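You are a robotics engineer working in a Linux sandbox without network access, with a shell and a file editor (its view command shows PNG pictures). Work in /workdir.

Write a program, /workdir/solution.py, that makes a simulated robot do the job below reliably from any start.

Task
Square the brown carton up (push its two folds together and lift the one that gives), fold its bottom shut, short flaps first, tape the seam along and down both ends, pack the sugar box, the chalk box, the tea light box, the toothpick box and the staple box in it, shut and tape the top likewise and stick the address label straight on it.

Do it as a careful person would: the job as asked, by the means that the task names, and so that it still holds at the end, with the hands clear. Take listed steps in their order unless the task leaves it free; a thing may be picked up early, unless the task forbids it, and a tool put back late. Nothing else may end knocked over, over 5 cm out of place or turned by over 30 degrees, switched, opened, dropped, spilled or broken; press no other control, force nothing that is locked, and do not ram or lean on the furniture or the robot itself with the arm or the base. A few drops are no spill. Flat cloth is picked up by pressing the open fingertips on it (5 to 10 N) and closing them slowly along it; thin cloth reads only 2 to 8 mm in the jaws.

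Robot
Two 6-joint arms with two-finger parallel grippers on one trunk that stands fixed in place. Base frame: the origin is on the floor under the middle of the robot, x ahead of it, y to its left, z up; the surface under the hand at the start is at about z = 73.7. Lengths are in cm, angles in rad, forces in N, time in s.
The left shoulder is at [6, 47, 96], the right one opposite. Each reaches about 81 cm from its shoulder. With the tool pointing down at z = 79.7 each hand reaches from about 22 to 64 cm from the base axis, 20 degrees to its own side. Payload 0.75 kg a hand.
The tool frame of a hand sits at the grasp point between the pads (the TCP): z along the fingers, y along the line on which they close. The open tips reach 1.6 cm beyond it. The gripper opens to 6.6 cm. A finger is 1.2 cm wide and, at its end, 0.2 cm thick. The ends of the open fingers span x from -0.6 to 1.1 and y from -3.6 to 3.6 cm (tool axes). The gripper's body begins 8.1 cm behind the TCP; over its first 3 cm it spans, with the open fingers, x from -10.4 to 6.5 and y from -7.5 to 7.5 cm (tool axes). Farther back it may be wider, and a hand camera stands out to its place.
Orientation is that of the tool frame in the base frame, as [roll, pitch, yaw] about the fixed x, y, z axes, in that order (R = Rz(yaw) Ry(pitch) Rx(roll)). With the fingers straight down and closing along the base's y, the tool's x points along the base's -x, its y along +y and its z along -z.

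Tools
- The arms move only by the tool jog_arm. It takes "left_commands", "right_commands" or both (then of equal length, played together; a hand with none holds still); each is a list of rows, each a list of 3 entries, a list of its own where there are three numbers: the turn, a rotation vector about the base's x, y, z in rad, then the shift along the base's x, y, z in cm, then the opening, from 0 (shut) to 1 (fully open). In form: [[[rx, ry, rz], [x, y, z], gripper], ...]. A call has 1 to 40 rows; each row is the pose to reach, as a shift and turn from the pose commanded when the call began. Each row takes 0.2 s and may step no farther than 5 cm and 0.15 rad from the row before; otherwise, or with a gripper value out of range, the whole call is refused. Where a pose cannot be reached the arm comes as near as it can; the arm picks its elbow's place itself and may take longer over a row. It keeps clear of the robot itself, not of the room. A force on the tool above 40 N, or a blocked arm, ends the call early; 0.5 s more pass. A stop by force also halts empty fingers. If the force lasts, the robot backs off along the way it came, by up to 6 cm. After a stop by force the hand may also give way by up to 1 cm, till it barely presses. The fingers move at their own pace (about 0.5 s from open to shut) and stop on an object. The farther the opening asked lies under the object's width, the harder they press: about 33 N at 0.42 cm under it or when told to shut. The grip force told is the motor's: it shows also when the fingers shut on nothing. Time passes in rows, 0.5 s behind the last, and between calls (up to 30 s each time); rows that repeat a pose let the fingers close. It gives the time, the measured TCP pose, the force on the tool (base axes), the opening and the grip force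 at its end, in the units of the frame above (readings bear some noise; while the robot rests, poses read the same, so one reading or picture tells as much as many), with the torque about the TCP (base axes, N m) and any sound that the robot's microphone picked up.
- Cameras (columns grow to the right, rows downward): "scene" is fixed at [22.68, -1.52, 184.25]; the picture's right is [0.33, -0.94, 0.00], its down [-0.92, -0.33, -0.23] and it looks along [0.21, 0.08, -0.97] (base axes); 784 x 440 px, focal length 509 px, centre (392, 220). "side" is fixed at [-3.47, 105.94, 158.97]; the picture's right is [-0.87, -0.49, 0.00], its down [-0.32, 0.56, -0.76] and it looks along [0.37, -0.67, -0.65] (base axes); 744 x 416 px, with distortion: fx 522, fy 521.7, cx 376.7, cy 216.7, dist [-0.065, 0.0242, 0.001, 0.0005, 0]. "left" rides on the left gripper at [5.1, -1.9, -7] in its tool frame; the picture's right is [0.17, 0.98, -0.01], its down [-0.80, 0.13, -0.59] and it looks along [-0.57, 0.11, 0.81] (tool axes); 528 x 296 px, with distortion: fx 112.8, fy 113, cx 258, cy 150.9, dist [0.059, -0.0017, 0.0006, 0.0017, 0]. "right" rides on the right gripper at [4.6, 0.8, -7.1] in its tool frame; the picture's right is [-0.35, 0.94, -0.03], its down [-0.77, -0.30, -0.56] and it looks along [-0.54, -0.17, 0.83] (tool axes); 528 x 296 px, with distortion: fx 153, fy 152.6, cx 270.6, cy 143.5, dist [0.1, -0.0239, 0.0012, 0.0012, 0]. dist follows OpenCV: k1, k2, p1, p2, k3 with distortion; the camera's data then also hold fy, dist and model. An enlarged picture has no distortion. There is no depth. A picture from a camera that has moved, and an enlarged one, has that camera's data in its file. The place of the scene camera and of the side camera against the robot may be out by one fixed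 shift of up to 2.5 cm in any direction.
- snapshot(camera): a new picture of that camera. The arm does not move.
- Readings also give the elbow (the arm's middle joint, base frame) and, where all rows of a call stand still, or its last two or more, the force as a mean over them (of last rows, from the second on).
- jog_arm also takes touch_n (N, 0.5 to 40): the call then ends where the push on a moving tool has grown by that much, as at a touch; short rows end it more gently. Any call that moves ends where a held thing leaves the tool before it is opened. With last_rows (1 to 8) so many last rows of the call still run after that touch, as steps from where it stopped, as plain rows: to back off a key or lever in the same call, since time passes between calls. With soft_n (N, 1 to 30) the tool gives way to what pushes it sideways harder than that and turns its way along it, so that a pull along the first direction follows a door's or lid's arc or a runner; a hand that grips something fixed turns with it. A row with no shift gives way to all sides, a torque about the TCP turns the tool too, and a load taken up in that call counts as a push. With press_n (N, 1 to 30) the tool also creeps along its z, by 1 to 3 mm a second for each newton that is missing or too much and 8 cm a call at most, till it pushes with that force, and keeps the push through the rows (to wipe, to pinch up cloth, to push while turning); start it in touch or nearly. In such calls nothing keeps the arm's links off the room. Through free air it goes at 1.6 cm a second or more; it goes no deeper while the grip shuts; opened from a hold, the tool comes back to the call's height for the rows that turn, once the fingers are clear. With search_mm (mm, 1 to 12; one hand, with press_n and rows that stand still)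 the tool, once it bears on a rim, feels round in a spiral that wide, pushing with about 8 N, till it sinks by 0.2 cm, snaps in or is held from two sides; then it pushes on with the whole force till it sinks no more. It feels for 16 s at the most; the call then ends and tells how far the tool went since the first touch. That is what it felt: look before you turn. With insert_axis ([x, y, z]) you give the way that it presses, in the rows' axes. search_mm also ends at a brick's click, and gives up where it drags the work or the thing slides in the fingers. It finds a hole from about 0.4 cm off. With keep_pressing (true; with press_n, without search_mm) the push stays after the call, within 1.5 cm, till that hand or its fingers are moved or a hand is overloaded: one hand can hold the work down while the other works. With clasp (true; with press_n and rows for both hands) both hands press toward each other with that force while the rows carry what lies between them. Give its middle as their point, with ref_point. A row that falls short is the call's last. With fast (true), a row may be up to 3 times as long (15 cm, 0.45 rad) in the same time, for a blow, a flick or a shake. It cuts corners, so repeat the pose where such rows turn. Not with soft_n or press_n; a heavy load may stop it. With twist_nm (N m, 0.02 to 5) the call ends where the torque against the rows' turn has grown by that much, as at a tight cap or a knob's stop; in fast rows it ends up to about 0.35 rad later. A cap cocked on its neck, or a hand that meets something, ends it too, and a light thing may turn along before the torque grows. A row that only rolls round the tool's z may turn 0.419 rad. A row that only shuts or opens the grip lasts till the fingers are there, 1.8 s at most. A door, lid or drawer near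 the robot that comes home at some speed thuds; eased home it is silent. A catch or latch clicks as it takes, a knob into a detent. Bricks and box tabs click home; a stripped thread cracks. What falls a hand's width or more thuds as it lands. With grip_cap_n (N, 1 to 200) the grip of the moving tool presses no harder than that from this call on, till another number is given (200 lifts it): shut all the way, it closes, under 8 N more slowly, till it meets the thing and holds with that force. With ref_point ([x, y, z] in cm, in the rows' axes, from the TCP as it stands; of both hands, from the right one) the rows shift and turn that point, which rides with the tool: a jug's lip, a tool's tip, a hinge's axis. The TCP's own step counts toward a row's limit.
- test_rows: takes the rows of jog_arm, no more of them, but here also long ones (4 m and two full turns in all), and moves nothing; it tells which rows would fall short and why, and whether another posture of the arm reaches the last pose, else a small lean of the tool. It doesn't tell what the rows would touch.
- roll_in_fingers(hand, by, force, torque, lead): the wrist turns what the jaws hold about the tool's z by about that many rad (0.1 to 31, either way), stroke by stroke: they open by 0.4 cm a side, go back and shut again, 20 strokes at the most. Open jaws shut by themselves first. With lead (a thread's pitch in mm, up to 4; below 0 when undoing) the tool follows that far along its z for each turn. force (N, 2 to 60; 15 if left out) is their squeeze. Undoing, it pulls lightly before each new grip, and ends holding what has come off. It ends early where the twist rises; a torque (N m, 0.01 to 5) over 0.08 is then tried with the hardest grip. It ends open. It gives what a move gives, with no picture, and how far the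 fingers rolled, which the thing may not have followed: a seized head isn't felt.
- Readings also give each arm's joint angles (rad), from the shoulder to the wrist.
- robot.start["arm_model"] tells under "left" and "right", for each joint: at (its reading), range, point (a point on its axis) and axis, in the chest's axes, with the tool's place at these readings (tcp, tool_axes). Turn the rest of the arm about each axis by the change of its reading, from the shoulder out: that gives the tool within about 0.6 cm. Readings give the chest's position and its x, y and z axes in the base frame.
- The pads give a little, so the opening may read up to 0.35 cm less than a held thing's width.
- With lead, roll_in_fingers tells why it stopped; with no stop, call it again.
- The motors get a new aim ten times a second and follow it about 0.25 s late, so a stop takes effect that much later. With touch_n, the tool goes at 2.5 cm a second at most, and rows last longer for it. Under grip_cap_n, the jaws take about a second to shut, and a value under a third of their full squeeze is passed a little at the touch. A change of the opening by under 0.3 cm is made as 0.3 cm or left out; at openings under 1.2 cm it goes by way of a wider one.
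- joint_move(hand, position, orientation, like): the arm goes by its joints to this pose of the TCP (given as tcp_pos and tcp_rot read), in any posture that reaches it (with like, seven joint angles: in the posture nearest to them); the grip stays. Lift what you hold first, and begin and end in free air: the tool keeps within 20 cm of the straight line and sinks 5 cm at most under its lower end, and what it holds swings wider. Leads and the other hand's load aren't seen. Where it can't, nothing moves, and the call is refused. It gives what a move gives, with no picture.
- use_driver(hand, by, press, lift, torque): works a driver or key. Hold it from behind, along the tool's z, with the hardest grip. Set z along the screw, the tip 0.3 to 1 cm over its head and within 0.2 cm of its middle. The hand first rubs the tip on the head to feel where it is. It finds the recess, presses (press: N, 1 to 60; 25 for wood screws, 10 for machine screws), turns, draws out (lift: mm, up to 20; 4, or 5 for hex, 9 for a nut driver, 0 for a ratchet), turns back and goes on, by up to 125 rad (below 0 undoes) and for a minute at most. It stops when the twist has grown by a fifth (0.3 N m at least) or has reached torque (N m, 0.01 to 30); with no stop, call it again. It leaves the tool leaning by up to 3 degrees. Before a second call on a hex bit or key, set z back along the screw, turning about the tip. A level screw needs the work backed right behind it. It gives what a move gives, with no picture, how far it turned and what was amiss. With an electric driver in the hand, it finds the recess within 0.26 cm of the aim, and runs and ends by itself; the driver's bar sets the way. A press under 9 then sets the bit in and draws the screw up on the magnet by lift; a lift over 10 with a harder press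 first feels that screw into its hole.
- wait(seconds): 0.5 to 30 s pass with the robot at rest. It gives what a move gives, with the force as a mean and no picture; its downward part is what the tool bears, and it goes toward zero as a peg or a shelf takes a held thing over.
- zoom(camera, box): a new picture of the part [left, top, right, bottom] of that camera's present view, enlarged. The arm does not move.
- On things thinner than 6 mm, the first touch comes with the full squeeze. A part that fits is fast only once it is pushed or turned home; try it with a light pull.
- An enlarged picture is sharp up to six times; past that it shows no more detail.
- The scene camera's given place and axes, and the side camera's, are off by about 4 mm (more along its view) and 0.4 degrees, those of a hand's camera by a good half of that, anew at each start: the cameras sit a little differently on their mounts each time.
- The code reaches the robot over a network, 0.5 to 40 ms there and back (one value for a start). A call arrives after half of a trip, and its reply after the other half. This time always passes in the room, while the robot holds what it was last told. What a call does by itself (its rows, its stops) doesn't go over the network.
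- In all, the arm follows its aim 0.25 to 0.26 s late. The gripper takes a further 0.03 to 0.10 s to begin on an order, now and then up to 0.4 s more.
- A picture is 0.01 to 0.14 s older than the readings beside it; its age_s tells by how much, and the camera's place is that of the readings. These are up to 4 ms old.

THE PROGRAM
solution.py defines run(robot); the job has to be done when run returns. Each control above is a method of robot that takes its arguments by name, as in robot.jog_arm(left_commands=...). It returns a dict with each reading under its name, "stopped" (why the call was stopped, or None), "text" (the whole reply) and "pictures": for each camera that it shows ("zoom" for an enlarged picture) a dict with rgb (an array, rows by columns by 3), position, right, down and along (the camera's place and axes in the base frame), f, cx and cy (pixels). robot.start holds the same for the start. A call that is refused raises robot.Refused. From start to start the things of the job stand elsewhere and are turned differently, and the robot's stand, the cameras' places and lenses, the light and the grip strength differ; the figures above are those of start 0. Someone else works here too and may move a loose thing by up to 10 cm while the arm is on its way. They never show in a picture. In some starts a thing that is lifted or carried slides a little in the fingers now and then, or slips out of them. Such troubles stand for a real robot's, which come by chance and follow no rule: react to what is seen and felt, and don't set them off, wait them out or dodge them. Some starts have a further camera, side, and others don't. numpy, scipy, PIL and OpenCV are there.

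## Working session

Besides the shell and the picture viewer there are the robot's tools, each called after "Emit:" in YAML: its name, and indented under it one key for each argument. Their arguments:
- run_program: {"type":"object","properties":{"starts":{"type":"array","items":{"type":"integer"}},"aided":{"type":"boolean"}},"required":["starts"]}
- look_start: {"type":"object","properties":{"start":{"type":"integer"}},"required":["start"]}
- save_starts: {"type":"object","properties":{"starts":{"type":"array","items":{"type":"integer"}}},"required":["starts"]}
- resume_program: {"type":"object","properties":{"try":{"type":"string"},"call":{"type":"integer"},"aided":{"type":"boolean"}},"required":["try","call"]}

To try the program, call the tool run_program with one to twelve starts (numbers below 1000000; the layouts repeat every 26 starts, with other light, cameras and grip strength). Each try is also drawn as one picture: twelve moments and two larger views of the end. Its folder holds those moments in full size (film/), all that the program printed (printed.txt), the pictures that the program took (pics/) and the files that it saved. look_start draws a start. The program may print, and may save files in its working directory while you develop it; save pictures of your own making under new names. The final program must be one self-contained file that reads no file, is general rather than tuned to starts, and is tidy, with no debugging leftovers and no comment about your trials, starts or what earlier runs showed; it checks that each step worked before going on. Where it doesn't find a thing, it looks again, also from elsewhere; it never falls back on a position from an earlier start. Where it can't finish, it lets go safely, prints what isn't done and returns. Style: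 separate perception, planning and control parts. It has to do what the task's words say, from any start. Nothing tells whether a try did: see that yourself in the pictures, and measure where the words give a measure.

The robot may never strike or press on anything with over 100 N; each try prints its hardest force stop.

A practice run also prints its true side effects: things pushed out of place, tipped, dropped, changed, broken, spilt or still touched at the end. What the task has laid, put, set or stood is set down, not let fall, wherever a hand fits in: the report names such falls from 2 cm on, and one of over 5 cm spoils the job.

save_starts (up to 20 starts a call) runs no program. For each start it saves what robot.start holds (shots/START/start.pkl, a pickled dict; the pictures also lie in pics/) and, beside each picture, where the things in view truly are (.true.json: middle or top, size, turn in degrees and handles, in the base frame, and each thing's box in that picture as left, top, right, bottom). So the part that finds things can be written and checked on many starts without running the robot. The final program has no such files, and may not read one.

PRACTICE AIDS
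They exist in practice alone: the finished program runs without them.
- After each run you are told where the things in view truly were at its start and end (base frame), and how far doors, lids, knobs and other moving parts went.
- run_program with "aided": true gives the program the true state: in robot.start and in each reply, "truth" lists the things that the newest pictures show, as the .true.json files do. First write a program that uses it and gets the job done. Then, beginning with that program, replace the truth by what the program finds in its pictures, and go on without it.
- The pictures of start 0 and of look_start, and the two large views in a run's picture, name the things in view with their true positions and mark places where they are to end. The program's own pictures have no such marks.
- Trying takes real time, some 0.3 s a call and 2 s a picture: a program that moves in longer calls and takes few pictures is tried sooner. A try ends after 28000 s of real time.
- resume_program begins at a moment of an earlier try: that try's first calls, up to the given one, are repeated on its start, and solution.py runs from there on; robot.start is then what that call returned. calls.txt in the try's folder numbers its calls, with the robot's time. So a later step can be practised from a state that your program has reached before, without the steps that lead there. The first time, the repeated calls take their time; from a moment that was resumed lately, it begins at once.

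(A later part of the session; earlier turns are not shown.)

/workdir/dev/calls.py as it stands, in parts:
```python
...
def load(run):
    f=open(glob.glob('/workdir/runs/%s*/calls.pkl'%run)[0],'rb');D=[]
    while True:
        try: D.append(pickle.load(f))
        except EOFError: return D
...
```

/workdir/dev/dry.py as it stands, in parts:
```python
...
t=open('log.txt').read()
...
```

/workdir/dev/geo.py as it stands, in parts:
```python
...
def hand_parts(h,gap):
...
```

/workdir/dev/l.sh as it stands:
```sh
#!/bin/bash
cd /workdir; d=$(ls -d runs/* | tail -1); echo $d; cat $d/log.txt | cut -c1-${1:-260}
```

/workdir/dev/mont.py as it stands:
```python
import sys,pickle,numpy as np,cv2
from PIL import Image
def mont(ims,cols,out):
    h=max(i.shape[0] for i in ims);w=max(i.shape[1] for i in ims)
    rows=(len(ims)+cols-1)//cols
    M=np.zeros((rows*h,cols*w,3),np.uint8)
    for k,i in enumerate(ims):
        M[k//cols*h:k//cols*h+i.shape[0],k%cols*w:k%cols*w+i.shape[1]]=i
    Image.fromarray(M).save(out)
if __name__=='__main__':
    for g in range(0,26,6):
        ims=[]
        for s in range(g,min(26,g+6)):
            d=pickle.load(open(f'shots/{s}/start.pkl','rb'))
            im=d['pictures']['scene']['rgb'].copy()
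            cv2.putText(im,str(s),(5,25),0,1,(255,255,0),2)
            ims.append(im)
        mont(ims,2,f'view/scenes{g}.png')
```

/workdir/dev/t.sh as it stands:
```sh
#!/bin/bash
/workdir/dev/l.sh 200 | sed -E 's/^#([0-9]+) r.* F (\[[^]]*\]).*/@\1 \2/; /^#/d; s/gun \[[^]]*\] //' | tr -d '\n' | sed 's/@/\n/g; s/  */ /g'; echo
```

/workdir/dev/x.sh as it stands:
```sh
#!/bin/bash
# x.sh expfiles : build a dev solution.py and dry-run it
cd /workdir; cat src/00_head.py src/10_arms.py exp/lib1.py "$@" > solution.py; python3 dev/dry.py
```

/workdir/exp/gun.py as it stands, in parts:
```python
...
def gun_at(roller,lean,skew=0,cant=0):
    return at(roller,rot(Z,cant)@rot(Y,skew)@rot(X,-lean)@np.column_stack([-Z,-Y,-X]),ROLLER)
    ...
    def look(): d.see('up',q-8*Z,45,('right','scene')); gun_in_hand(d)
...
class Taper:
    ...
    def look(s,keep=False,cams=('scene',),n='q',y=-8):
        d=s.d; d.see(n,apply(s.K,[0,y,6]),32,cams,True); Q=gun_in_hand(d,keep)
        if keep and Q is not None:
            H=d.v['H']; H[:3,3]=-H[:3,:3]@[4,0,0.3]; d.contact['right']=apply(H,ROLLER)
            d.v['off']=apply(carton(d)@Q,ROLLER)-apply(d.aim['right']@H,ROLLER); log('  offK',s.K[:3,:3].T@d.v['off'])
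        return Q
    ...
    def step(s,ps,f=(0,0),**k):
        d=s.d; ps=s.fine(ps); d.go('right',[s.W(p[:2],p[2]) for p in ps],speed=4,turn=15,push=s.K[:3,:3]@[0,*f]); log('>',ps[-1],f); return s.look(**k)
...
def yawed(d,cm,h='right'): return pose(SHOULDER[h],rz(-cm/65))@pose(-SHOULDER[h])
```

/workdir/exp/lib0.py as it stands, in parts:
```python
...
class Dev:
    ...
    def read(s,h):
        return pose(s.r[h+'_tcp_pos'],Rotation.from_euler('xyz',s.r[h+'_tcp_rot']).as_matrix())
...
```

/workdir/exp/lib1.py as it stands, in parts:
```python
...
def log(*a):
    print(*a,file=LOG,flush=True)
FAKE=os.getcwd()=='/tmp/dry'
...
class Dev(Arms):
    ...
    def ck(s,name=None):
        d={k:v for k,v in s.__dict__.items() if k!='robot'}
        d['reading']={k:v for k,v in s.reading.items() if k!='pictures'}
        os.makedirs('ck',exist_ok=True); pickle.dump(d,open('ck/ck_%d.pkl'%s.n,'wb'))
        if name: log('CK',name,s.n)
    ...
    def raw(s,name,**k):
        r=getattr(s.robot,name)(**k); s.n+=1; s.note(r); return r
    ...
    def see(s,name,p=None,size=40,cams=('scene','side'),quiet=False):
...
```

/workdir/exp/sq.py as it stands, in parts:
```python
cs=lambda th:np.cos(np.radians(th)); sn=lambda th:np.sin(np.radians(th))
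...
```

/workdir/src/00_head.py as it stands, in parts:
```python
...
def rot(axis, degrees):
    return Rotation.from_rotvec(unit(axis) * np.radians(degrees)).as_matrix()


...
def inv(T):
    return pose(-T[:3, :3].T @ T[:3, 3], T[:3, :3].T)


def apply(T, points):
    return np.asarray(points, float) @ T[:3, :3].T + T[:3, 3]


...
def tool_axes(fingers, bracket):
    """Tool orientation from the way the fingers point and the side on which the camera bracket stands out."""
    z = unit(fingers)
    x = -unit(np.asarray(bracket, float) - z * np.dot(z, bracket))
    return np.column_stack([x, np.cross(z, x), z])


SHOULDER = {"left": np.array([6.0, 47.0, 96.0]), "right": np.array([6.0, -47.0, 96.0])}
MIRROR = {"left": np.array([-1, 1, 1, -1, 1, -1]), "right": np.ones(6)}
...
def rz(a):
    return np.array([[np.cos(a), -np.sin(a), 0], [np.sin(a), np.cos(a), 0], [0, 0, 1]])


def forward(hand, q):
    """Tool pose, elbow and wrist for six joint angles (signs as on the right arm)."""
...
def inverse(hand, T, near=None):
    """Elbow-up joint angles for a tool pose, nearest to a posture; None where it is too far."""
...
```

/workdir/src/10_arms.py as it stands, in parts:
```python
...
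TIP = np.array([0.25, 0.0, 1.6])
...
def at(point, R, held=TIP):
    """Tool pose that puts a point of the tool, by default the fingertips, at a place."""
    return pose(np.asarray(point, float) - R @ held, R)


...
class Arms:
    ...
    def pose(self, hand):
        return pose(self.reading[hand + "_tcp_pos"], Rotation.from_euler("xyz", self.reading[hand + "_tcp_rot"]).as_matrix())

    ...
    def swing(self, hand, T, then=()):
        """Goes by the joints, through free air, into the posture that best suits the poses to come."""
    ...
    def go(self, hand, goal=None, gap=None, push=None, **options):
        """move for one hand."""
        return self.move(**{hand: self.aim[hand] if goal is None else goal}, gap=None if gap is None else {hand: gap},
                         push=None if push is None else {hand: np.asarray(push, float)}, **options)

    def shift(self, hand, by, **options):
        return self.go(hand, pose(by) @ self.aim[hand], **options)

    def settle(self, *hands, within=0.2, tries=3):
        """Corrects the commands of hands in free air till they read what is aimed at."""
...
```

Emit:
resume_program:
  try: "058_start8"
  call: 151
  aided: true

```text
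start 8: the program ran to its end; ended at 275 s after 24 calls; force stops 0; side effects: branch carton back bottom is still touched; tape gun is still touched; picture: runs/070_start8/film.png
truly, at the start (base frame, cm): brown carton middle [35.6, 12.9, 73.4], turned -95.0 degrees; sugar box middle [36.2, 35.0, 75.0], turned 71.0 degrees; brown carton inside top [31.1, 13.2, 81.0], turned -95.0 degrees; chalk box middle [64.1, 14.6, 74.3], turned -6.0 degrees; tea light box middle [54.4, 24.1, 74.9], turned -22.0 degrees; toothpick box middle [67.4, 27.3, 74.9], turned 80.0 degrees; staple box middle [48.9, 48.4, 74.5], turned 83.0 degrees; address label middle [35.0, -40.8, 80.7], turned -79.0 degrees; brown carton back bottom flap middle [25.5, -1.4, 74.3], turned to 0.0 degrees (shut 90.0, open 0.0); brown carton back wall middle [34.4, -2.1, 74.3], turned to 178.0 degrees (shut 90.0, open 0.0); brown carton front bottom flap middle [26.7, 13.6, 73.4], turned to 0.0 degrees (shut 90.0, open 0.0); brown carton back top flap middle [43.3, -2.8, 74.3], turned to 0.0 degrees (shut 90.0, open 0.0); brown carton left bottom flap middle [27.3, 16.5, 74.0], turned to 0.0 degrees (shut 90.0, open 0.0); brown carton left wall middle [35.8, 15.9, 74.0], turned to 2.0 degrees (shut 90.0, open 0.0); brown carton front top flap middle [44.4, 12.2, 73.4], turned to 0.0 degrees (shut 90.0, open 0.0); brown carton left top flap middle [44.3, 15.2, 74.0], turned to 0.0 degrees (shut 90.0, open 0.0)
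truly, at the end (base frame, cm): brown carton middle [41.0, -13.4, 85.8], turned -42.0 degrees; sugar box middle [36.2, 35.0, 75.0], turned 71.0 degrees; brown carton inside top [46.2, -7.7, 90.3], turned -42.0 degrees; chalk box middle [64.1, 14.6, 74.3], turned -6.0 degrees; tea light box middle [54.4, 24.1, 74.9], turned -22.0 degrees; toothpick box middle [67.4, 27.3, 74.9], turned 80.0 degrees; staple box middle [48.9, 48.4, 74.5], turned 83.0 degrees; address label middle [35.0, -40.8, 80.7], turned -79.0 degrees; brown carton back bottom flap middle [49.1, -5.1, 90.9], turned to 90.3 degrees (shut 90.0, open 0.0); brown carton back wall middle [51.6, -2.3, 85.8], turned to 91.5 degrees (shut 90.0, open 0.0); red tape gun middle [25.9, 9.8, 99.2], turned -34.0 degrees; brown carton right bottom flap middle [51.4, -12.4, 90.5], turned to 90.0 degrees (shut 90.0, open 0.0); brown carton front bottom flap middle [43.6, -10.5, 90.9], turned to 90.2 degrees (shut 90.0, open 0.0); brown carton left bottom flap middle [41.2, -3.2, 90.5], turned to 90.0 degrees (shut 90.0, open 0.0); brown carton back top flap middle [51.6, -2.3, 77.0], turned to 0.3 degrees (shut 90.0, open 0.0); brown carton left wall middle [38.4, -0.6, 85.8], turned to 88.5 degrees (shut 90.0, open 0.0)
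truly, parts that move: brown carton back bottom flap turns from 90 (shut) to 0 (open) degrees: 0 at the start, 0 to 90.3 on the way, 90.3 at the end; brown carton back wall turns from 90 (shut) to 0 (open) degrees: 178 at the start, 91.5 to 178 on the way, 91.5 at the end; brown carton front bottom flap turns from 90 (shut) to 0 (open) degrees: 0 at the start, 0 to 90.2 on the way, 90.2 at the end; brown carton back top flap turns from 90 (shut) to 0 (open) degrees: 0 at the start, 0 to 0.4 on the way, 0.3 at the end; brown carton left bottom flap turns from 90 (shut) to 0 (open) degrees: 0 at the start, 0 to 90 on the way, 90 at the end; brown carton left wall turns from 90 (shut) to 0 (open) degrees: 2 at the start, 2 to 88.5 on the way, 88.5 at the end; brown carton front top flap turns from 90 (shut) to 0 (open) degrees: 0 at the start, 0 to 0 on the way, 0 at the end; brown carton left top flap turns from 90 (shut) to 0 (open) degrees: 0 at the start, 0 to 0 on the way, 0 at the end
```

```bash
cd /workdir && dev/t.sh | sed -E 's/[a-z]{2}=[-0-9.]+ //g'; dev/v.py c=3 s=0.7 g=0.7 'v*_t_*'
```

```text
runs/070_start8
152 [ 0 5 -9]> (14.0, 5.0, 75.0) (0, 0) rel 102 twist 0 rollerK [-0.2 13.4 4.3] lean 74 side 5 yaw -6
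157 [ 1 7 -7]> (13.4, 4.5, 55.0) (0, 0) rel 102 twist -0 rollerK [-0.3 13. 4. ] lean 54 side 5 yaw -7 offK [ 0.26 -1.49 -1.11]
159 [ 0 0 -2]> (12.6, 4.0, 55.0) (0, 0) rel 102 twist 0 rollerK [ 0.2 12.7 4.3] lean 53 side 1 yaw -7
161 [-1 -1 -2] rel 102 twist -0 rollerK [ 0.3 12.1 4.2] lean 53 side 0 yaw -6
163 [-1 1 -2] rel 102 twist -1 rollerK [ 0.4 12.1 3.7] lean 52 side -0 yaw -6
165 [-1 1 -2] rel 102 twist -2 rollerK [ 0.4 12. 2.4] lean 51 side 0 yaw -5
167 [-1 0 -1] rel 102 twist -2 rollerK [ 0.3 12. 1.2] lean 50 side 1 yaw -6
169 [-2 2 -2] rel 102 twist -4 rollerK [ 0.6 12. -0.1] lean 49 side 0 yaw -5
171 [-2 1 -1] rel 101 twist -5 rollerK [ 0.6 12.1 -1.5] lean 48 side -0 yaw -5
173 [-1 -6 -2]> (17.0, 2.0, 60.0) (0, 0) rel 101 twist -5 rollerK [ 0.5 18.4 0.9] lean 53 side 1 yaw -8
/workdir/runs/070_start8 1
```

View /workdir/view/a.png

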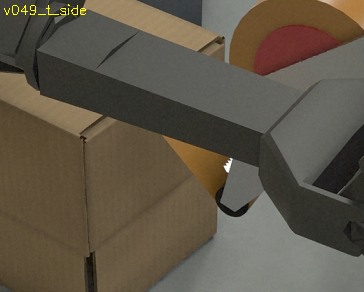

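```bash
cd /workdir
cat dev/dry.py; cat dev/layouts.py | head -30
```

```text
#!/usr/bin/env python3
"""dry.py [start] : run solution.py against a kinematic fake robot (no physics)"""
import sys,os,runpy,pickle,json,shutil,numpy as np
from scipy.spatial.transform import Rotation
sys.path.insert(0,'/workdir/dev'); import geo
shutil.rmtree('/tmp/dry',ignore_errors=True); os.makedirs('/tmp/dry'); os.chdir('/tmp/dry')
M=runpy.run_path('/workdir/solution.py'); G=M['run'].__globals__
k=int(sys.argv[1]) if len(sys.argv)>1 else 8
class Fake:
    Refused=RuntimeError; fake=True
    def __init__(s):
        s.start=pickle.load(open('/workdir/shots/%d/start.pkl'%k,'rb'))
        t=json.load(open('/workdir/shots/%d/pics/000_scene.true.json'%k)); s.start['truth']=[v for v in t.values() if isinstance(v,list)][0]
    def reply(s,**new):
        r=dict(s.d.reading); r.update(new,text='',stopped=None,truth=list(s.d.truth.values())); return r
    def put(s,h,T,q): return {h+'_tcp_pos':T[:3,3],h+'_tcp_rot':Rotation.from_matrix(T[:3,:3]).as_euler('xyz'),h+'_joint angles':np.insert(q*G['MIRROR'][h],2,0)}
    def jog_arm(s,**k):
        new={}; tr={h:[(s.d.aim[h],s.d.joints(h))] for h in G['HANDS']}
        for h in G['HANDS']:
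            if h+'_commands' not in k: continue
            rows=k[h+'_commands']; S=s.d.sent[h]; R0=Rotation.from_rotvec(rows[-1][0]).as_matrix().T@S[:3,:3]; p0=S[:3,3]-rows[-1][1]; q=s.d.joints(h); worst=(9,None)
            for r in rows:
                T=G['pose'](p0+r[1],Rotation.from_rotvec(r[0]).as_matrix()@R0); m=G['posture_margin'](h,[T],q); q1=G['inverse'](h,T,q); q=q if q1 is None else q1
                if m<worst[0]: worst=(m,q)
            if worst[0]<0.03: print('DRY call',s.d.n+1,h,'margin %.2f'%worst[0],worst[1].round(2))
            new.update(s.put(h,s.d.aim[h],G['inverse'](h,s.d.aim[h],q)))
            tr[h]=[(T,G['inverse'](h,T)) for T in s.paths[h]]
        out={}
        n=max(map(len,tr.values()))
        for i in sorted({*range(0,n,2),n-1}):
            A={h:geo.arm(G,h,*t[min(i,len(t)-1)],s.d.gap[h],s.d.v['H'] if h=='right' and s.d.burden[h][0]>2 else None) for h,t in tr.items()}
            for key,c in (('arms',geo.near(A['left'],A['right'])),*((h,geo.room(A[h],73.2)) for h in A)): out[key]=min(out.get(key,(99,)),c+(i,))
        for key,c in out.items():
            if c[0]<(3.5 if key=='arms' else 1.5): print('DRY call',s.d.n+1,key,*c,'/',n)
        return s.reply(**new)
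    def joint_move(s,hand,position,orientation,like):
        print('DRY swing',s.d.n+1,hand)
        return s.reply(**{hand+'_tcp_pos':position,hand+'_tcp_rot':orientation,hand+'_joint angles':like})
    def snapshot(s,camera): return s.reply(pictures={camera:s.start['pictures'][camera]})
    def zoom(s,camera,box): return s.reply(pictures={'zoom':s.start['pictures'][camera]})
    def wait(s,seconds): return s.reply()
f=Fake(); init=G['Dev'].__init__
def ini(d,*a,**k): f.d=d; init(d,*a,**k)
G['Dev'].__init__=ini; cm=G['Arms'].commands; f.paths={}
def com(d,h,path,*a): f.paths[h]=path; return cm(d,h,path,*a)
G['Arms'].commands=com
M['run'](f)
t=open('log.txt').read()
print('DRY ok' if 'File "' not in t else t[t.index('File "'):][-500:])
import json,glob,numpy as np,cv2,sys
sys.path.insert(0,'/workdir/dev')
from mont import mont
def truth(k):
    T={}
    for f in glob.glob('/workdir/shots/%d/pics/*.true.json'%k):
        d=json.load(open(f)); d=d if isinstance(d,list) else d['things']
        T.update({t['name']:t for t in d})
    return T
if __name__=='__main__':
  ims=[]
  for k in range(26):
    T=truth(k);im=np.full((200,400,3),255,np.uint8)
    px=lambda p:np.c_[(62-np.array(p)[:,1])*3,(80-np.array(p)[:,0])*3].astype(np.int32)
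    def rect(c,s,yaw,col):
        a=np.radians(yaw);R=np.array([[np.cos(a),-np.sin(a)],[np.sin(a),np.cos(a)]])
        cv2.polylines(im,[px(np.array([[-.5,-.5],[.5,-.5],[.5,.5],[-.5,.5]])*s@R.T+c[:2])],True,col,1)
    for x in (20,40,60): cv2.polylines(im,[px([[x,62],[x,-72]])],False,(220,220,220))
    cv2.polylines(im,[px([[15,0],[80,0]])],False,(220,220,220))
    for n,t in T.items():
        if n.endswith('box'): rect(t['centre'],t['size'][:2],t['yaw'],(0,120,0))
        if n=='address label': rect(t['centre'],t['size'][:2],t['yaw'],(0,0,0))
        if n=='red tape gun':
            a=np.radians(t['yaw']);e=np.array([np.cos(a),np.sin(a)]);nn=np.array([-e[1],e[0]]);h=np.array(t['handles'][0][:2])
            rect(h,[12,2.2],t['yaw'],(255,0,0));cv2.circle(im,tuple(px([h+14.1*e+2.75*nn])[0]),16,(255,0,0));cv2.circle(im,tuple(px([h+23.55*e-3.35*nn])[0]),4,(255,0,0))
        if n=='brown carton inside':
            a=np.radians(t['yaw']);u=np.array([np.cos(a),np.sin(a)]);v=np.array([-u[1],u[0]]);rect(np.array(t['top'][:2])+4.45*v+7.5*u,[36,25.3],t['yaw'],(160,100,0))
    cv2.putText(im,str(k),(3,16),0,.6,(0,0,255));im[-1]=0;im[:,-1]=0;ims.append(im)
  mont(ims,4,'/workdir/view/a.png')
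```

View /workdir/view/scenes0.png

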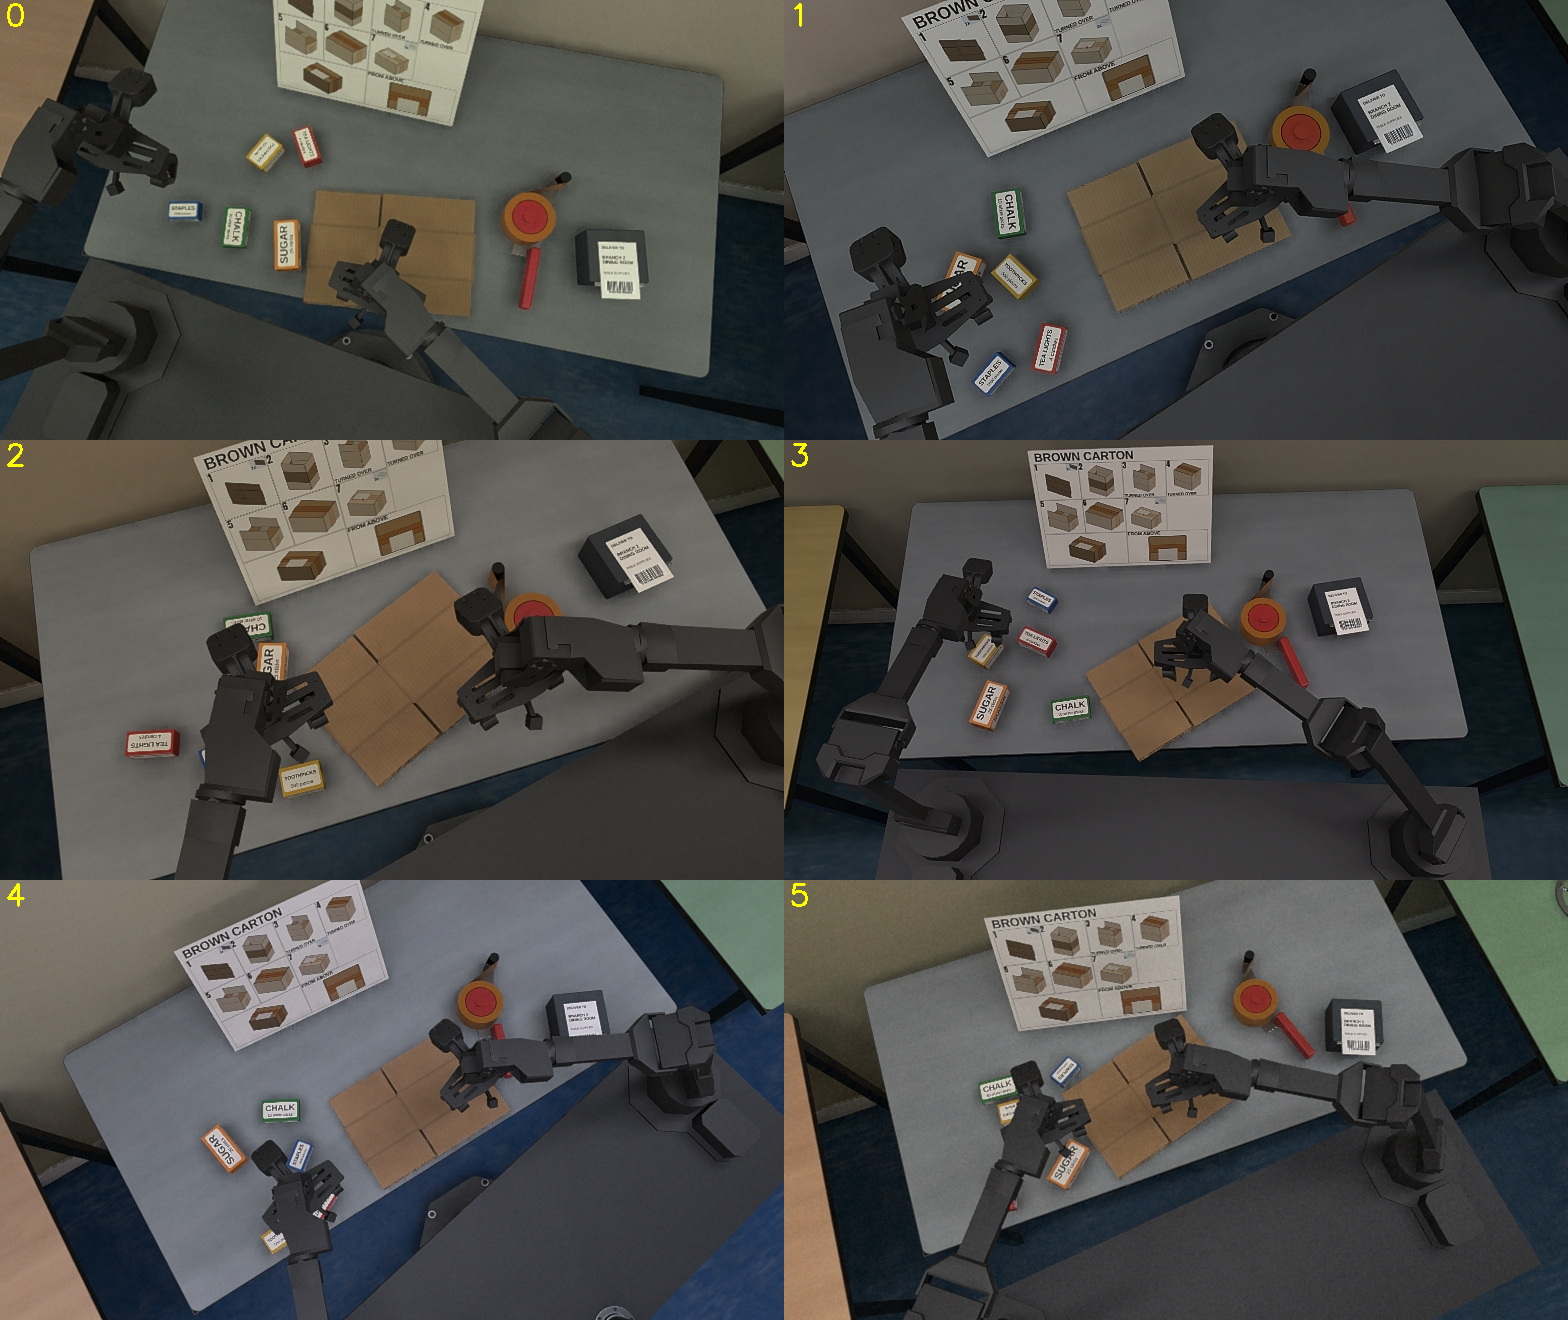

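```bash
cd /workdir && cat dev/geo.py; python3 dev/layouts.py
```

```text
import numpy as np
from scipy.spatial import cKDTree
def box(x,y,z,s=0.9):
    ax=[np.linspace(a,b,max(2,int(abs(b-a)/s)+2)) for a,b in (x,y,z)]
    P=np.stack(np.meshgrid(*ax,indexing='ij'),-1); m=np.ones(P.shape[:3],bool); m[1:-1,1:-1,1:-1]=0
    return P[m]
def hand_parts(h,gap):
    f=[]
    for z in np.linspace(1.6,-7.6,12):
        w=np.interp(z,[-7.6,-5.2,1.6],[2,2.75,0.85]); t=np.interp(z,[-5.2,1.6],[2.5,0.25]); c=np.interp(z,[-5.2,1.6],[0,.25])
        for s in (1,-1): f.append(box((c-w,c+w),(s*gap/2,s*(gap/2+t)),(z,z)))
    cy=-1.5 if h=='left' else 1.4
    return dict(finger=np.vstack(f),rail=np.vstack([box((-1.8,1.8),(-7.5,7.5),(-10,-7.6)),box((-3.2,3.2),(-4,4),(-10,-7.6))]),
      motor=box((-3.5,1.5),(-2.5,2.5),(-14,-10)),bracket=box((-10.6,-3.5),(-2.4,2.4),(-14,-10)),
      cam=np.vstack([box((3.9,6.1),(cy-1.1,cy+1.1),(-8.8,-6.7)),np.linspace([5,cy,-8],[1.5,0,-12],8)]),wrist=box((-3,3),(-3,3),(-22.5,-14)))
def cyl(c,r,w):
    return np.array([[c[0]+q*np.cos(a),c[1]+q*np.sin(a),z] for a in np.linspace(0,6.28,int(8*r)+6) for q,z in [(r,z) for z in np.linspace(-w,w,6)]+[(r/2,w),(r/2,-w)]])
GUN=dict(handle=box((-6,6),(-1.1,1.1),(-1.6,1.6)),roll=cyl((14.1,2.75),5.25,2.7),roller=cyl((23.55,-3.35),1.15,2.7),plate=np.vstack([np.linspace([5,-1.5,-2.8],[23.5,-4.3,-2.8],20),np.linspace([14,2,-2.8],[23,-1,-2.8],10)]))
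def arm(G,h,T,q,gap,H=None):
    o={k:G['apply'](T,P) for k,P in hand_parts(h,gap).items()}
    _,e,w=G['forward'](h,q); d=G['unit'](w-e); a=G['unit'](np.cross(d,[0,0,1.001])); b=np.cross(d,a)
    o['forearm']=np.array([e+d*s+3*(a*np.cos(t)+b*np.sin(t)) for s in np.linspace(0,30,25) for t in np.linspace(0,6.28,12)])
    if H is not None: o.update({k:G['apply'](T@H,P) for k,P in GUN.items()})
    return o
def near(A,B):
    nb=np.concatenate([[k]*len(P) for k,P in B.items()]); tr=cKDTree(np.vstack(list(B.values()))); best=(9,'','')
    for k,P in A.items():
        d,i=tr.query(P,distance_upper_bound=best[0]); j=d.argmin()
        if d[j]<best[0]: best=(round(float(d[j]),1),k,str(nb[i[j]]))
    return best
def room(A,z):
    t=min((round(float(P[:,2].min()-z),1),k,'table') for k,P in A.items() if k not in ('finger',*GUN))
    p=min((round(float(np.maximum(P[:,0]-20,P[:,2]-83.5).min()),1),k,'platform') for k,P in A.items())
    return min(t,p)
```

View /workdir/view/a.png

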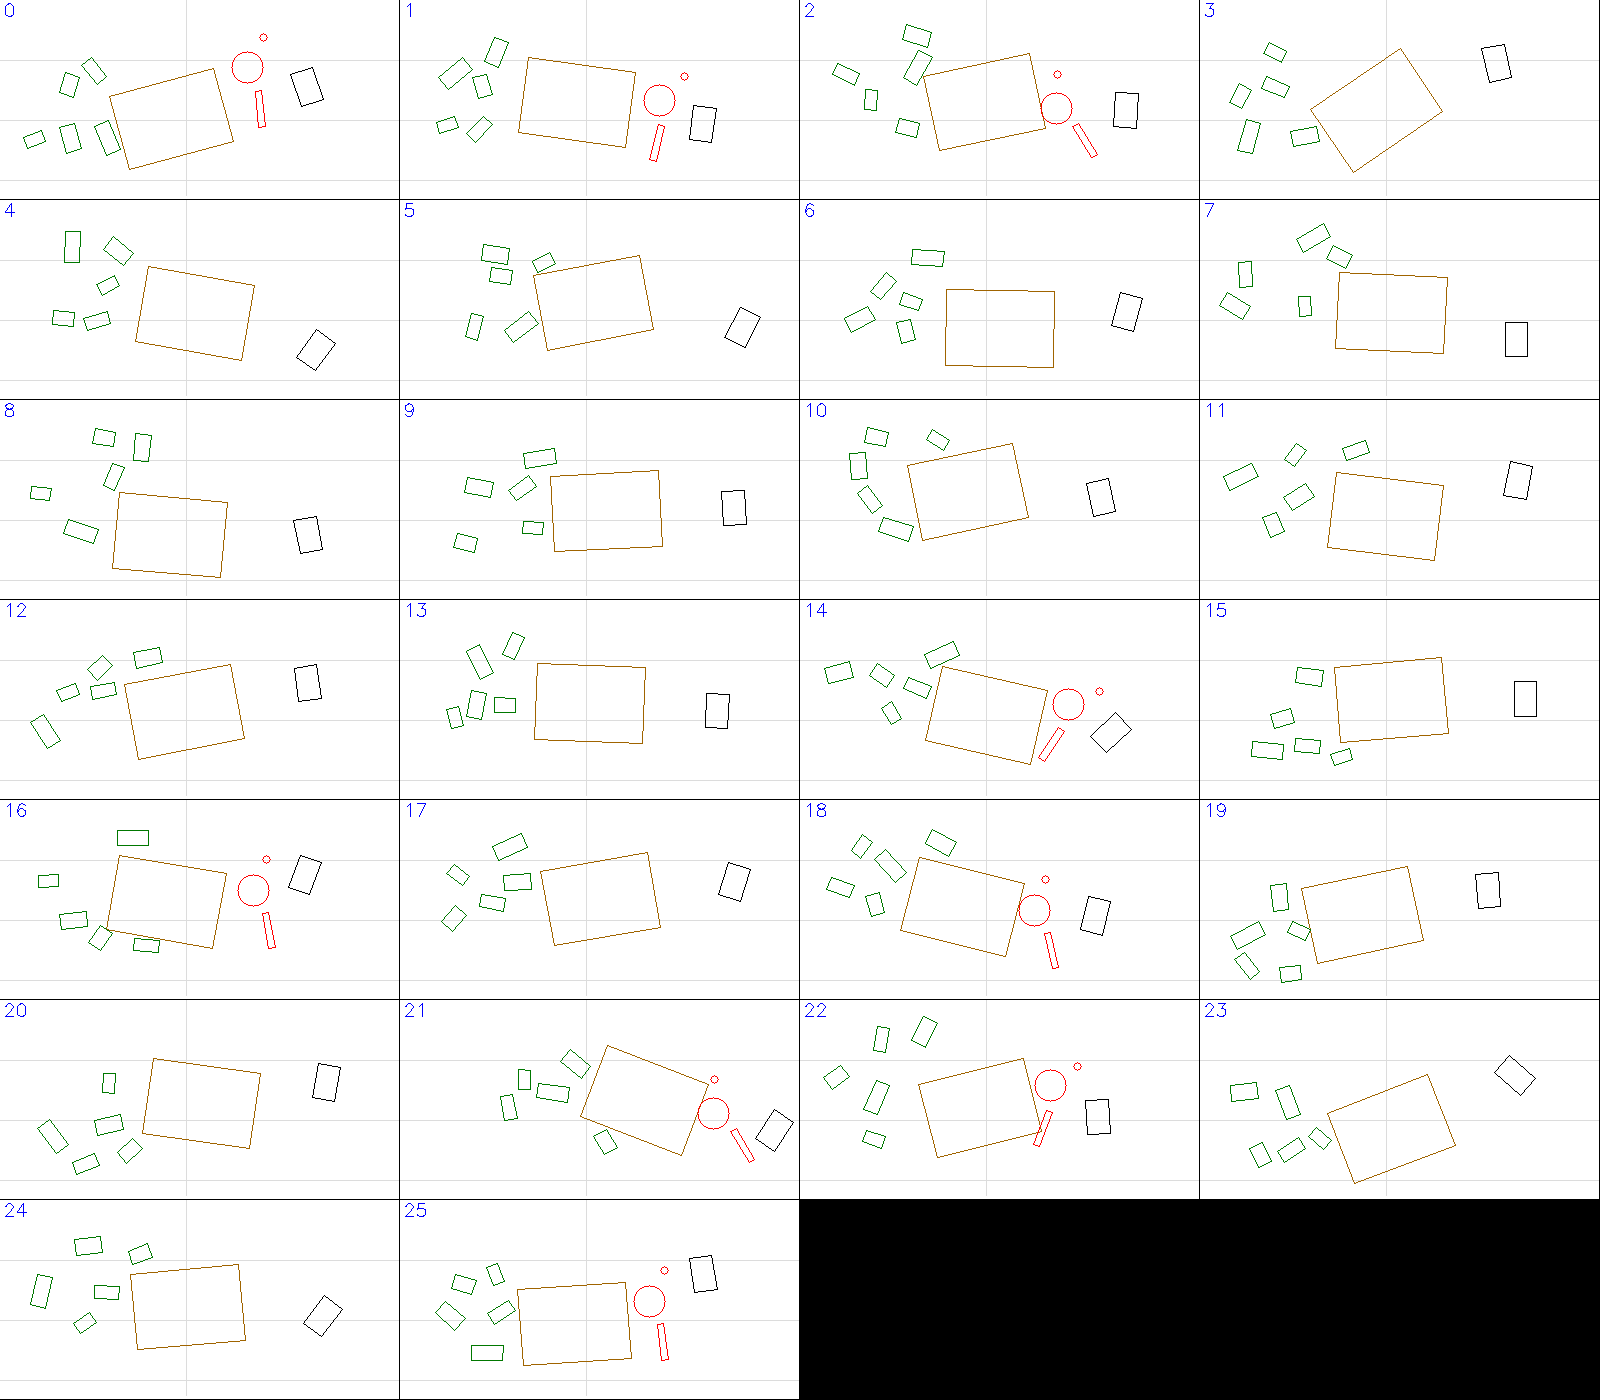

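```bash
cd /workdir && cat > dev/env.py <<'E'
import os,sys
sys.path.insert(0,'/workdir/dev'); import geo
os.makedirs('/tmp/dry',exist_ok=True); os.chdir('/tmp/dry')
for f in 'src/00_head.py src/10_arms.py exp/lib1.py exp/sq.py exp/turn.py exp/fold.py exp/gun.py'.split(): exec(open('/workdir/'+f).read())
G=globals()
def Hrel(rel,al=3): return inv(pose([al,0,0.3],tool_axes([cs(rel),0,-sn(rel)],-X)))
E
cat > /tmp/s.py <<'E'
exec(open('/workdir/dev/env.py').read())
hp=geo.hand_parts('right',2.2)
for rel in (85,100,120):
  H=Hrel(rel); parts=dict(hp); parts.update({k:apply(H,P) for k,P in geo.GUN.items()})
  for lean,skew in ((90,5),(90,15),(90,25)):
    out=[]
    for psi in (30,45,60,75):
        K=pose([0,0,73.2+5.3],rot(Z,psi)); T=K@gun_at([0,12.3,0.3],lean,skew)@inv(H); need=(-99,'')
        for k,P in parts.items():
            Q=apply(T,P); Q=Q[Q[:,2]<85]
            if len(Q): need=max(need,(21-Q[:,0].min(),k))
        w=apply(T,[0,0,-20])+[need[0],0,0]-SHOULDER['right']; cy=np.sqrt(52**2-w[0]**2-w[2]**2)-w[1]
        out.append('%d:(%.0f,%.0f)%s'%(psi,need[0],cy,need[1][:4]))
    print(rel,lean,skew,*out)
E
python3 /tmp/s.py
```

```text
85 90 5 30:(59,-20)wris 45:(64,-11)wris 60:(66,-1)brac 75:(68,8)brac
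85 90 15 30:(59,-20)wris 45:(63,-11)wris 60:(66,-1)brac 75:(67,8)brac
85 90 25 30:(53,-19)brac 45:(60,-11)brac 60:(65,-2)brac 75:(67,7)brac
100 90 5 30:(57,-16)wris 45:(61,-8)brac 60:(64,0)brac 75:(65,8)brac
100 90 15 30:(55,-16)wris 45:(61,-8)brac 60:(64,-0)brac 75:(64,8)brac
100 90 25 30:(51,-15)brac 45:(58,-8)brac 60:(62,-1)brac 75:(64,7)brac
120 90 5 30:(54,-12)brac 45:(58,-6)brac 60:(60,0)brac 75:(62,5)hand
120 90 15 30:(53,-12)brac 45:(58,-7)brac 60:(60,-0)brac 75:(62,5)hand
120 90 25 30:(47,-11)brac 45:(53,-5)brac 60:(57,-0)hand 75:(62,3)hand
```

```bash
cd /workdir && cat > exp/e31.py <<'E'
def main(robot):
    d=Dev(robot,('058',151)); t=Taper(d)
    if FAKE: t.K=pose([46.2,-7.7,85.8],rot(Z,48))
    K=t.K; d.v['skew']=28
    t.step([(14,5.5,88),(13.6,4,93)],keep=True)
    t.step([(12.8,3,93)])
    for i in range(2): d.go('right',yawed(d,1.9)@d.aim['right'],speed=2); t.look()
    for i in range(3): d.go('right',pose(-1.0*Z)@d.aim['right'],speed=1.5); t.look()
    d.go('right',yawed(d,-5)@d.aim['right'],speed=3)
    d.v['skew']=0
    t.step([(17,2,70)]); d.see('t',apply(t.K,[0,12,2]),20,('side',),True)
    t.step([(20,6,50),(20,12,20)]); d.ck('cut')
    d.shift('left',4*Z,push=0*Z,speed=5); d.shift('left',[-5,20,8]); d.shift('right',[15,-35,5])
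    d.see('t',apply(t.K,[0,12,2]),20,('side',),True)
    d.swing('left',at([30,20,100],tool_axes(-Z,X))); d.settle('left')
    if FAKE: return
    def hit(x,z):
        r=d.raw('test_rows',left_commands=[[[0,0,0],(np.array([x,5,z])-apply(d.sent['left'],TIP)).tolist(),0]]); return r['text']
    for x,z in ((12,80),(16,80),(17,81),(18,81),(19,81),(20,81),(21,81)): log('\n@',x,z,hit(x,z)[:150].replace('\n',' '))
E
dev/x.sh exp/sq.py exp/turn.py exp/fold.py exp/gun.py exp/e31.py
```

```text
DRY call 152 right margin -0.26 [ 1.42  0.56  1.35  2.06 -0.37 -3.32]
DRY call 154 right margin -0.11 [ 1.42  0.61  1.44  1.85 -0.34 -3.17]
DRY call 156 right margin -0.07 [ 1.39  0.61  1.46  1.8  -0.33 -3.12]
DRY call 158 right margin -0.07 [ 1.36  0.61  1.46  1.8  -0.33 -3.12]
DRY call 158 arms 2.4 cam roll 4 / 5
DRY call 160 right margin -0.05 [ 1.36  0.62  1.46  1.78 -0.32 -3.1 ]
DRY call 160 arms 2.5 cam roll 0 / 4
DRY call 162 right margin 0.02 [ 1.36  0.63  1.47  1.71 -0.32 -3.03]
DRY call 162 arms 2.9 cam roll 0 / 4
DRY call 164 arms 3.3 cam roll 0 / 4
DRY swing 176 left
DRY ok
```

Emit:
resume_program:
  try: "058_start8"
  call: 151
  aided: true

```text
start 8: the program ran to its end; ended at 256 s after 1 calls; force stops 0; side effects: branch carton back bottom is still touched; tape gun is still touched; picture: runs/071_start8/film.png
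truly, at the start (base frame, cm): brown carton middle [35.6, 12.9, 73.4], turned -95.0 degrees; sugar box middle [36.2, 35.0, 75.0], turned 71.0 degrees; brown carton inside top [31.1, 13.2, 81.0], turned -95.0 degrees; chalk box middle [64.1, 14.6, 74.3], turned -6.0 degrees; tea light box middle [54.4, 24.1, 74.9], turned -22.0 degrees; toothpick box middle [67.4, 27.3, 74.9], turned 80.0 degrees; staple box middle [48.9, 48.4, 74.5], turned 83.0 degrees; address label middle [35.0, -40.8, 80.7], turned -79.0 degrees; brown carton back bottom flap middle [25.5, -1.4, 74.3], turned to 0.0 degrees (shut 90.0, open 0.0); brown carton back wall middle [34.4, -2.1, 74.3], turned to 178.0 degrees (shut 90.0, open 0.0); brown carton front bottom flap middle [26.7, 13.6, 73.4], turned to 0.0 degrees (shut 90.0, open 0.0); brown carton back top flap middle [43.3, -2.8, 74.3], turned to 0.0 degrees (shut 90.0, open 0.0); brown carton left bottom flap middle [27.3, 16.5, 74.0], turned to 0.0 degrees (shut 90.0, open 0.0); brown carton left wall middle [35.8, 15.9, 74.0], turned to 2.0 degrees (shut 90.0, open 0.0); brown carton front top flap middle [44.4, 12.2, 73.4], turned to 0.0 degrees (shut 90.0, open 0.0); brown carton left top flap middle [44.3, 15.2, 74.0], turned to 0.0 degrees (shut 90.0, open 0.0)
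truly, at the end (base frame, cm): brown carton middle [41.0, -13.3, 85.8], turned -42.0 degrees; sugar box middle [36.2, 35.0, 75.0], turned 71.0 degrees; brown carton inside top [46.2, -7.7, 90.3], turned -42.0 degrees; chalk box middle [64.1, 14.6, 74.3], turned -6.0 degrees; tea light box middle [54.4, 24.1, 74.9], turned -22.0 degrees; toothpick box middle [67.4, 27.3, 74.9], turned 80.0 degrees; staple box middle [48.9, 48.4, 74.5], turned 83.0 degrees; address label middle [35.0, -40.8, 80.7], turned -79.0 degrees; brown carton back bottom flap middle [49.1, -5.1, 90.9], turned to 90.3 degrees (shut 90.0, open 0.0); brown carton back wall middle [51.6, -2.3, 85.8], turned to 91.5 degrees (shut 90.0, open 0.0); red tape gun middle [27.6, 13.1, 95.6], turned -44.0 degrees; brown carton left bottom flap middle [41.2, -3.2, 90.5], turned to 90.0 degrees (shut 90.0, open 0.0); brown carton left wall middle [38.5, -0.6, 85.8], turned to 88.5 degrees (shut 90.0, open 0.0); brown carton front bottom flap middle [43.6, -10.5, 90.9], turned to 90.2 degrees (shut 90.0, open 0.0); brown carton right bottom flap middle [51.4, -12.4, 90.5], turned to 90.0 degrees (shut 90.0, open 0.0); brown carton back top flap middle [51.6, -2.3, 77.0], turned to 0.4 degrees (shut 90.0, open 0.0)
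truly, parts that move: brown carton back bottom flap turns from 90 (shut) to 0 (open) degrees: 0 at the start, 0 to 90.3 on the way, 90.3 at the end; brown carton back wall turns from 90 (shut) to 0 (open) degrees: 178 at the start, 91.5 to 178 on the way, 91.5 at the end; brown carton front bottom flap turns from 90 (shut) to 0 (open) degrees: 0 at the start, 0 to 90.2 on the way, 90.2 at the end; brown carton back top flap turns from 90 (shut) to 0 (open) degrees: 0 at the start, 0 to 0.4 on the way, 0.4 at the end; brown carton left bottom flap turns from 90 (shut) to 0 (open) degrees: 0 at the start, 0 to 90 on the way, 90 at the end; brown carton left wall turns from 90 (shut) to 0 (open) degrees: 2 at the start, 2 to 88.5 on the way, 88.5 at the end; brown carton front top flap turns from 90 (shut) to 0 (open) degrees: 0 at the start, 0 to 0 on the way, 0 at the end; brown carton left top flap turns from 90 (shut) to 0 (open) degrees: 0 at the start, 0 to 0 on the way, 0 at the end
```

```bash
cd /workdir && dev/t.sh | sed -E 's/[a-z]{2}=[-0-9.]+ //g'; dev/v.py c=3 s=0.7 g=0.7 'v*_t_*'
```

```text
runs/071_start8
152 [ 0 1 -8] ['right hand out of reach, approached as far as the arm can: row 10 (row 10: joint 6 at its end (1 is at the shoulder); short by 0.6 cm and 0.07 rad)']File " [('main', 554), ('step', 521), ('go', 253), ('move', 299), ('move', 230)] <run_path>.Halt: an arm fell short of its pose
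/workdir/runs/071_start8 0
```

View /workdir/view/a.png

```text
The path /workdir/view/a.png does not exist. Please provide a valid path.
```

```bash
cd /workdir && cat > /tmp/s.py <<'E'
exec(open('/workdir/dev/env.py').read())
import glob
rows=[]
for f in sorted(glob.glob('/workdir/runs/0[4-7]*/calls.pkl')):
    fh=open(f,'rb'); prev={}
    while True:
        try: c=pickle.load(fh)
        except EOFError: break
        for h in c['hs']:
            r=c['r']; q=np.delete(r[h+'_joint angles'],2)*MIRROR[h]; qs=inverse(h,c['sent'][h],q)
            if qs is None or np.linalg.norm(c['push'][h])>0: continue
            T,e,w=forward(h,q); S=SHOULDER[h]; u=rz(q[0])@X; gun=h=='right' and 2<r[h+'_opening']<2.6
            tq=(7.8*((S+e)/2-S)+6.9*((e+w)/2-S)+9.8*(apply(T,[-1,0,-12])-S)+gun*3*(apply(T,[9,0,-1])-S))@u/100
            rows.append((tq,q[1]-qs[1],f[14:17],c['n']))
rows.sort(); R=np.array([r[:2] for r in rows])
for a in np.arange(7,13,0.33):
    m=(R[:,0]>=a)&(R[:,0]<a+.33)
    if m.any(): print('%.1f'%a,m.sum(),(np.percentile(R[m,1],[0,50,90,100])*1000).round(),max([r for r,k in zip(rows,m) if k],key=lambda r:r[1])[2:])
E
python3 /tmp/s.py
cat > exp/e31.py <<'E'
def main(robot):
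    d=Dev(robot)
    d.swing('right',at([30,-40,100],tool_axes(-Z,X)))
    d.swing('left',at([30,10,100],tool_axes(-Z,X))); d.go('left',gap=0,hold=3)
    if FAKE: return
    def hit(x,z):
        P=[[x,5,100],[x,5,z]]
        r=d.raw('test_rows',left_commands=[[[0,0,0],(np.array(p)-apply(d.sent['left'],TIP)).tolist(),0] for p in P]); return r['text']
    log(hit(12,80)[:300]); log(hit(30,80)[:200])
    a,b=80,90
    for _ in range(7):
        m=(a+b)/2; a,b=(m,b) if 'body' in hit(12,m) else (a,m)
    log('top',a); z=a-1; a,b=12,26
    for _ in range(7):
        m=(a+b)/2; a,b=(m,b) if 'body' in hit(m,z) else (a,m)
    log('front',a)
E
dev/x.sh exp/sq.py exp/turn.py exp/fold.py exp/gun.py exp/e31.py
```

```text
7.0 5 [ 8. 11. 34. 36.] ('040', 47)
7.3 5 [ 1.  3. 22. 31.] ('058', 138)
7.7 7 [-2. 36. 42. 42.] ('065', 169)
8.0 29 [ 1. 32. 44. 46.] ('049', 119)
8.3 22 [-4. 12. 42. 47.] ('056', 140)
8.7 39 [ 2. 12. 45. 48.] ('050', 125)
9.0 23 [ 3. 32. 45. 48.] ('040', 47)
9.3 10 [ 9. 45. 49. 52.] ('070', 152)
9.6 9 [41. 46. 50. 52.] ('065', 163)
10.0 82 [ 5. 15. 44. 51.] ('054', 149)
10.3 23 [-21.  15.  27.  53.] ('067', 170)
10.6 14 [ 8. 13. 15. 49.] ('054', 145)
11.0 1 [56. 56. 56. 56.] ('054', 143)
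11.3 2 [13. 16. 17. 18.] ('057', 163)
11.6 11 [ 8. 20. 20. 20.] ('057', 180)
12.0 9 [ 18.  94. 249. 315.] ('056', 161)
DRY swing 1 right
DRY swing 2 left
DRY ok
```

Emit:
run_program:
  starts: [8]
  aided: true

```text
start 8: the program ran to its end; ended at 5 s after 19 calls; force stops 0; side effects: none; picture: runs/072_start8/film.png
truly, at the start (base frame, cm): brown carton middle [35.6, 12.9, 73.4], turned -95.0 degrees; sugar box middle [36.2, 35.0, 75.0], turned 71.0 degrees; brown carton inside top [31.1, 13.2, 81.0], turned -95.0 degrees; chalk box middle [64.1, 14.6, 74.3], turned -6.0 degrees; tea light box middle [54.4, 24.1, 74.9], turned -22.0 degrees; toothpick box middle [67.4, 27.3, 74.9], turned 80.0 degrees; staple box middle [48.9, 48.4, 74.5], turned 83.0 degrees; address label middle [35.0, -40.8, 80.7], turned -79.0 degrees; brown carton back bottom flap middle [25.5, -1.4, 74.3], turned to 0.0 degrees (shut 90.0, open 0.0); brown carton back wall middle [34.4, -2.1, 74.3], turned to 178.0 degrees (shut 90.0, open 0.0); brown carton front bottom flap middle [26.7, 13.6, 73.4], turned to 0.0 degrees (shut 90.0, open 0.0); brown carton back top flap middle [43.3, -2.8, 74.3], turned to 0.0 degrees (shut 90.0, open 0.0); brown carton left bottom flap middle [27.3, 16.5, 74.0], turned to 0.0 degrees (shut 90.0, open 0.0); brown carton left wall middle [35.8, 15.9, 74.0], turned to 2.0 degrees (shut 90.0, open 0.0); brown carton front top flap middle [44.4, 12.2, 73.4], turned to 0.0 degrees (shut 90.0, open 0.0); brown carton left top flap middle [44.3, 15.2, 74.0], turned to 0.0 degrees (shut 90.0, open 0.0)
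truly, at the end (base frame, cm): brown carton middle [35.6, 12.9, 73.4], turned -95.0 degrees; sugar box middle [36.2, 35.0, 75.0], turned 71.0 degrees; brown carton inside top [31.1, 13.2, 81.0], turned -95.0 degrees; chalk box middle [64.1, 14.6, 74.3], turned -6.0 degrees; tea light box middle [54.4, 24.1, 74.9], turned -22.0 degrees; toothpick box middle [67.4, 27.3, 74.9], turned 80.0 degrees; staple box middle [48.9, 48.4, 74.5], turned 83.0 degrees; address label middle [35.0, -40.8, 80.7], turned -79.0 degrees; label feeder middle [37.5, -40.3, 76.9], turned -79.0 degrees; brown carton left bottom flap middle [27.3, 16.5, 74.0], turned to 0.0 degrees (shut 90.0, open 0.0); brown carton front bottom flap middle [26.7, 13.6, 73.4], turned to 0.0 degrees (shut 90.0, open 0.0); brown carton left wall middle [35.8, 15.9, 74.0], turned to 2.0 degrees (shut 90.0, open 0.0); brown carton back bottom flap middle [25.5, -1.4, 74.3], turned to 0.0 degrees (shut 90.0, open 0.0); brown carton back wall middle [34.4, -2.1, 74.3], turned to 178.0 degrees (shut 90.0, open 0.0); brown carton left top flap middle [44.3, 15.2, 74.0], turned to 0.0 degrees (shut 90.0, open 0.0); brown carton right bottom flap middle [25.7, -4.4, 73.6], turned to -0.0 degrees (shut 90.0, open 0.0)
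truly, parts that move: brown carton back bottom flap turns from 90 (shut) to 0 (open) degrees: 0 at the start, 0 to 0 on the way, 0 at the end; brown carton back wall turns from 90 (shut) to 0 (open) degrees: 178 at the start, 178 to 178 on the way, 178 at the end; brown carton front bottom flap turns from 90 (shut) to 0 (open) degrees: 0 at the start, 0 to 0 on the way, 0 at the end; brown carton back top flap turns from 90 (shut) to 0 (open) degrees: 0 at the start, 0 to 0 on the way, 0 at the end; brown carton left bottom flap turns from 90 (shut) to 0 (open) degrees: 0 at the start, 0 to 0 on the way, 0 at the end; brown carton left wall turns from 90 (shut) to 0 (open) degrees: 2 at the start, 2 to 2 on the way, 2 at the end; brown carton front top flap turns from 90 (shut) to 0 (open) degrees: 0 at the start, 0 to 0 on the way, 0 at the end; brown carton left top flap turns from 90 (shut) to 0 (open) degrees: 0 at the start, 0 to 0 on the way, 0 at the end
```

```bash
cd /workdir && dev/l.sh 300
```

```text
runs/072_start8
#3 l [29.9 10.2 99.6] e [-0.13  0.2  -0.44] 0.8 F [ 0  1 -2] o 0.0
left hand would fall short: row 2 (row 2: the arm would meet the robot's body; short by 3.8 cm and 0.0 rad; no clear posture reaches the last pose from here)
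every row is in reach
top 83.4375
front 18.671875
```

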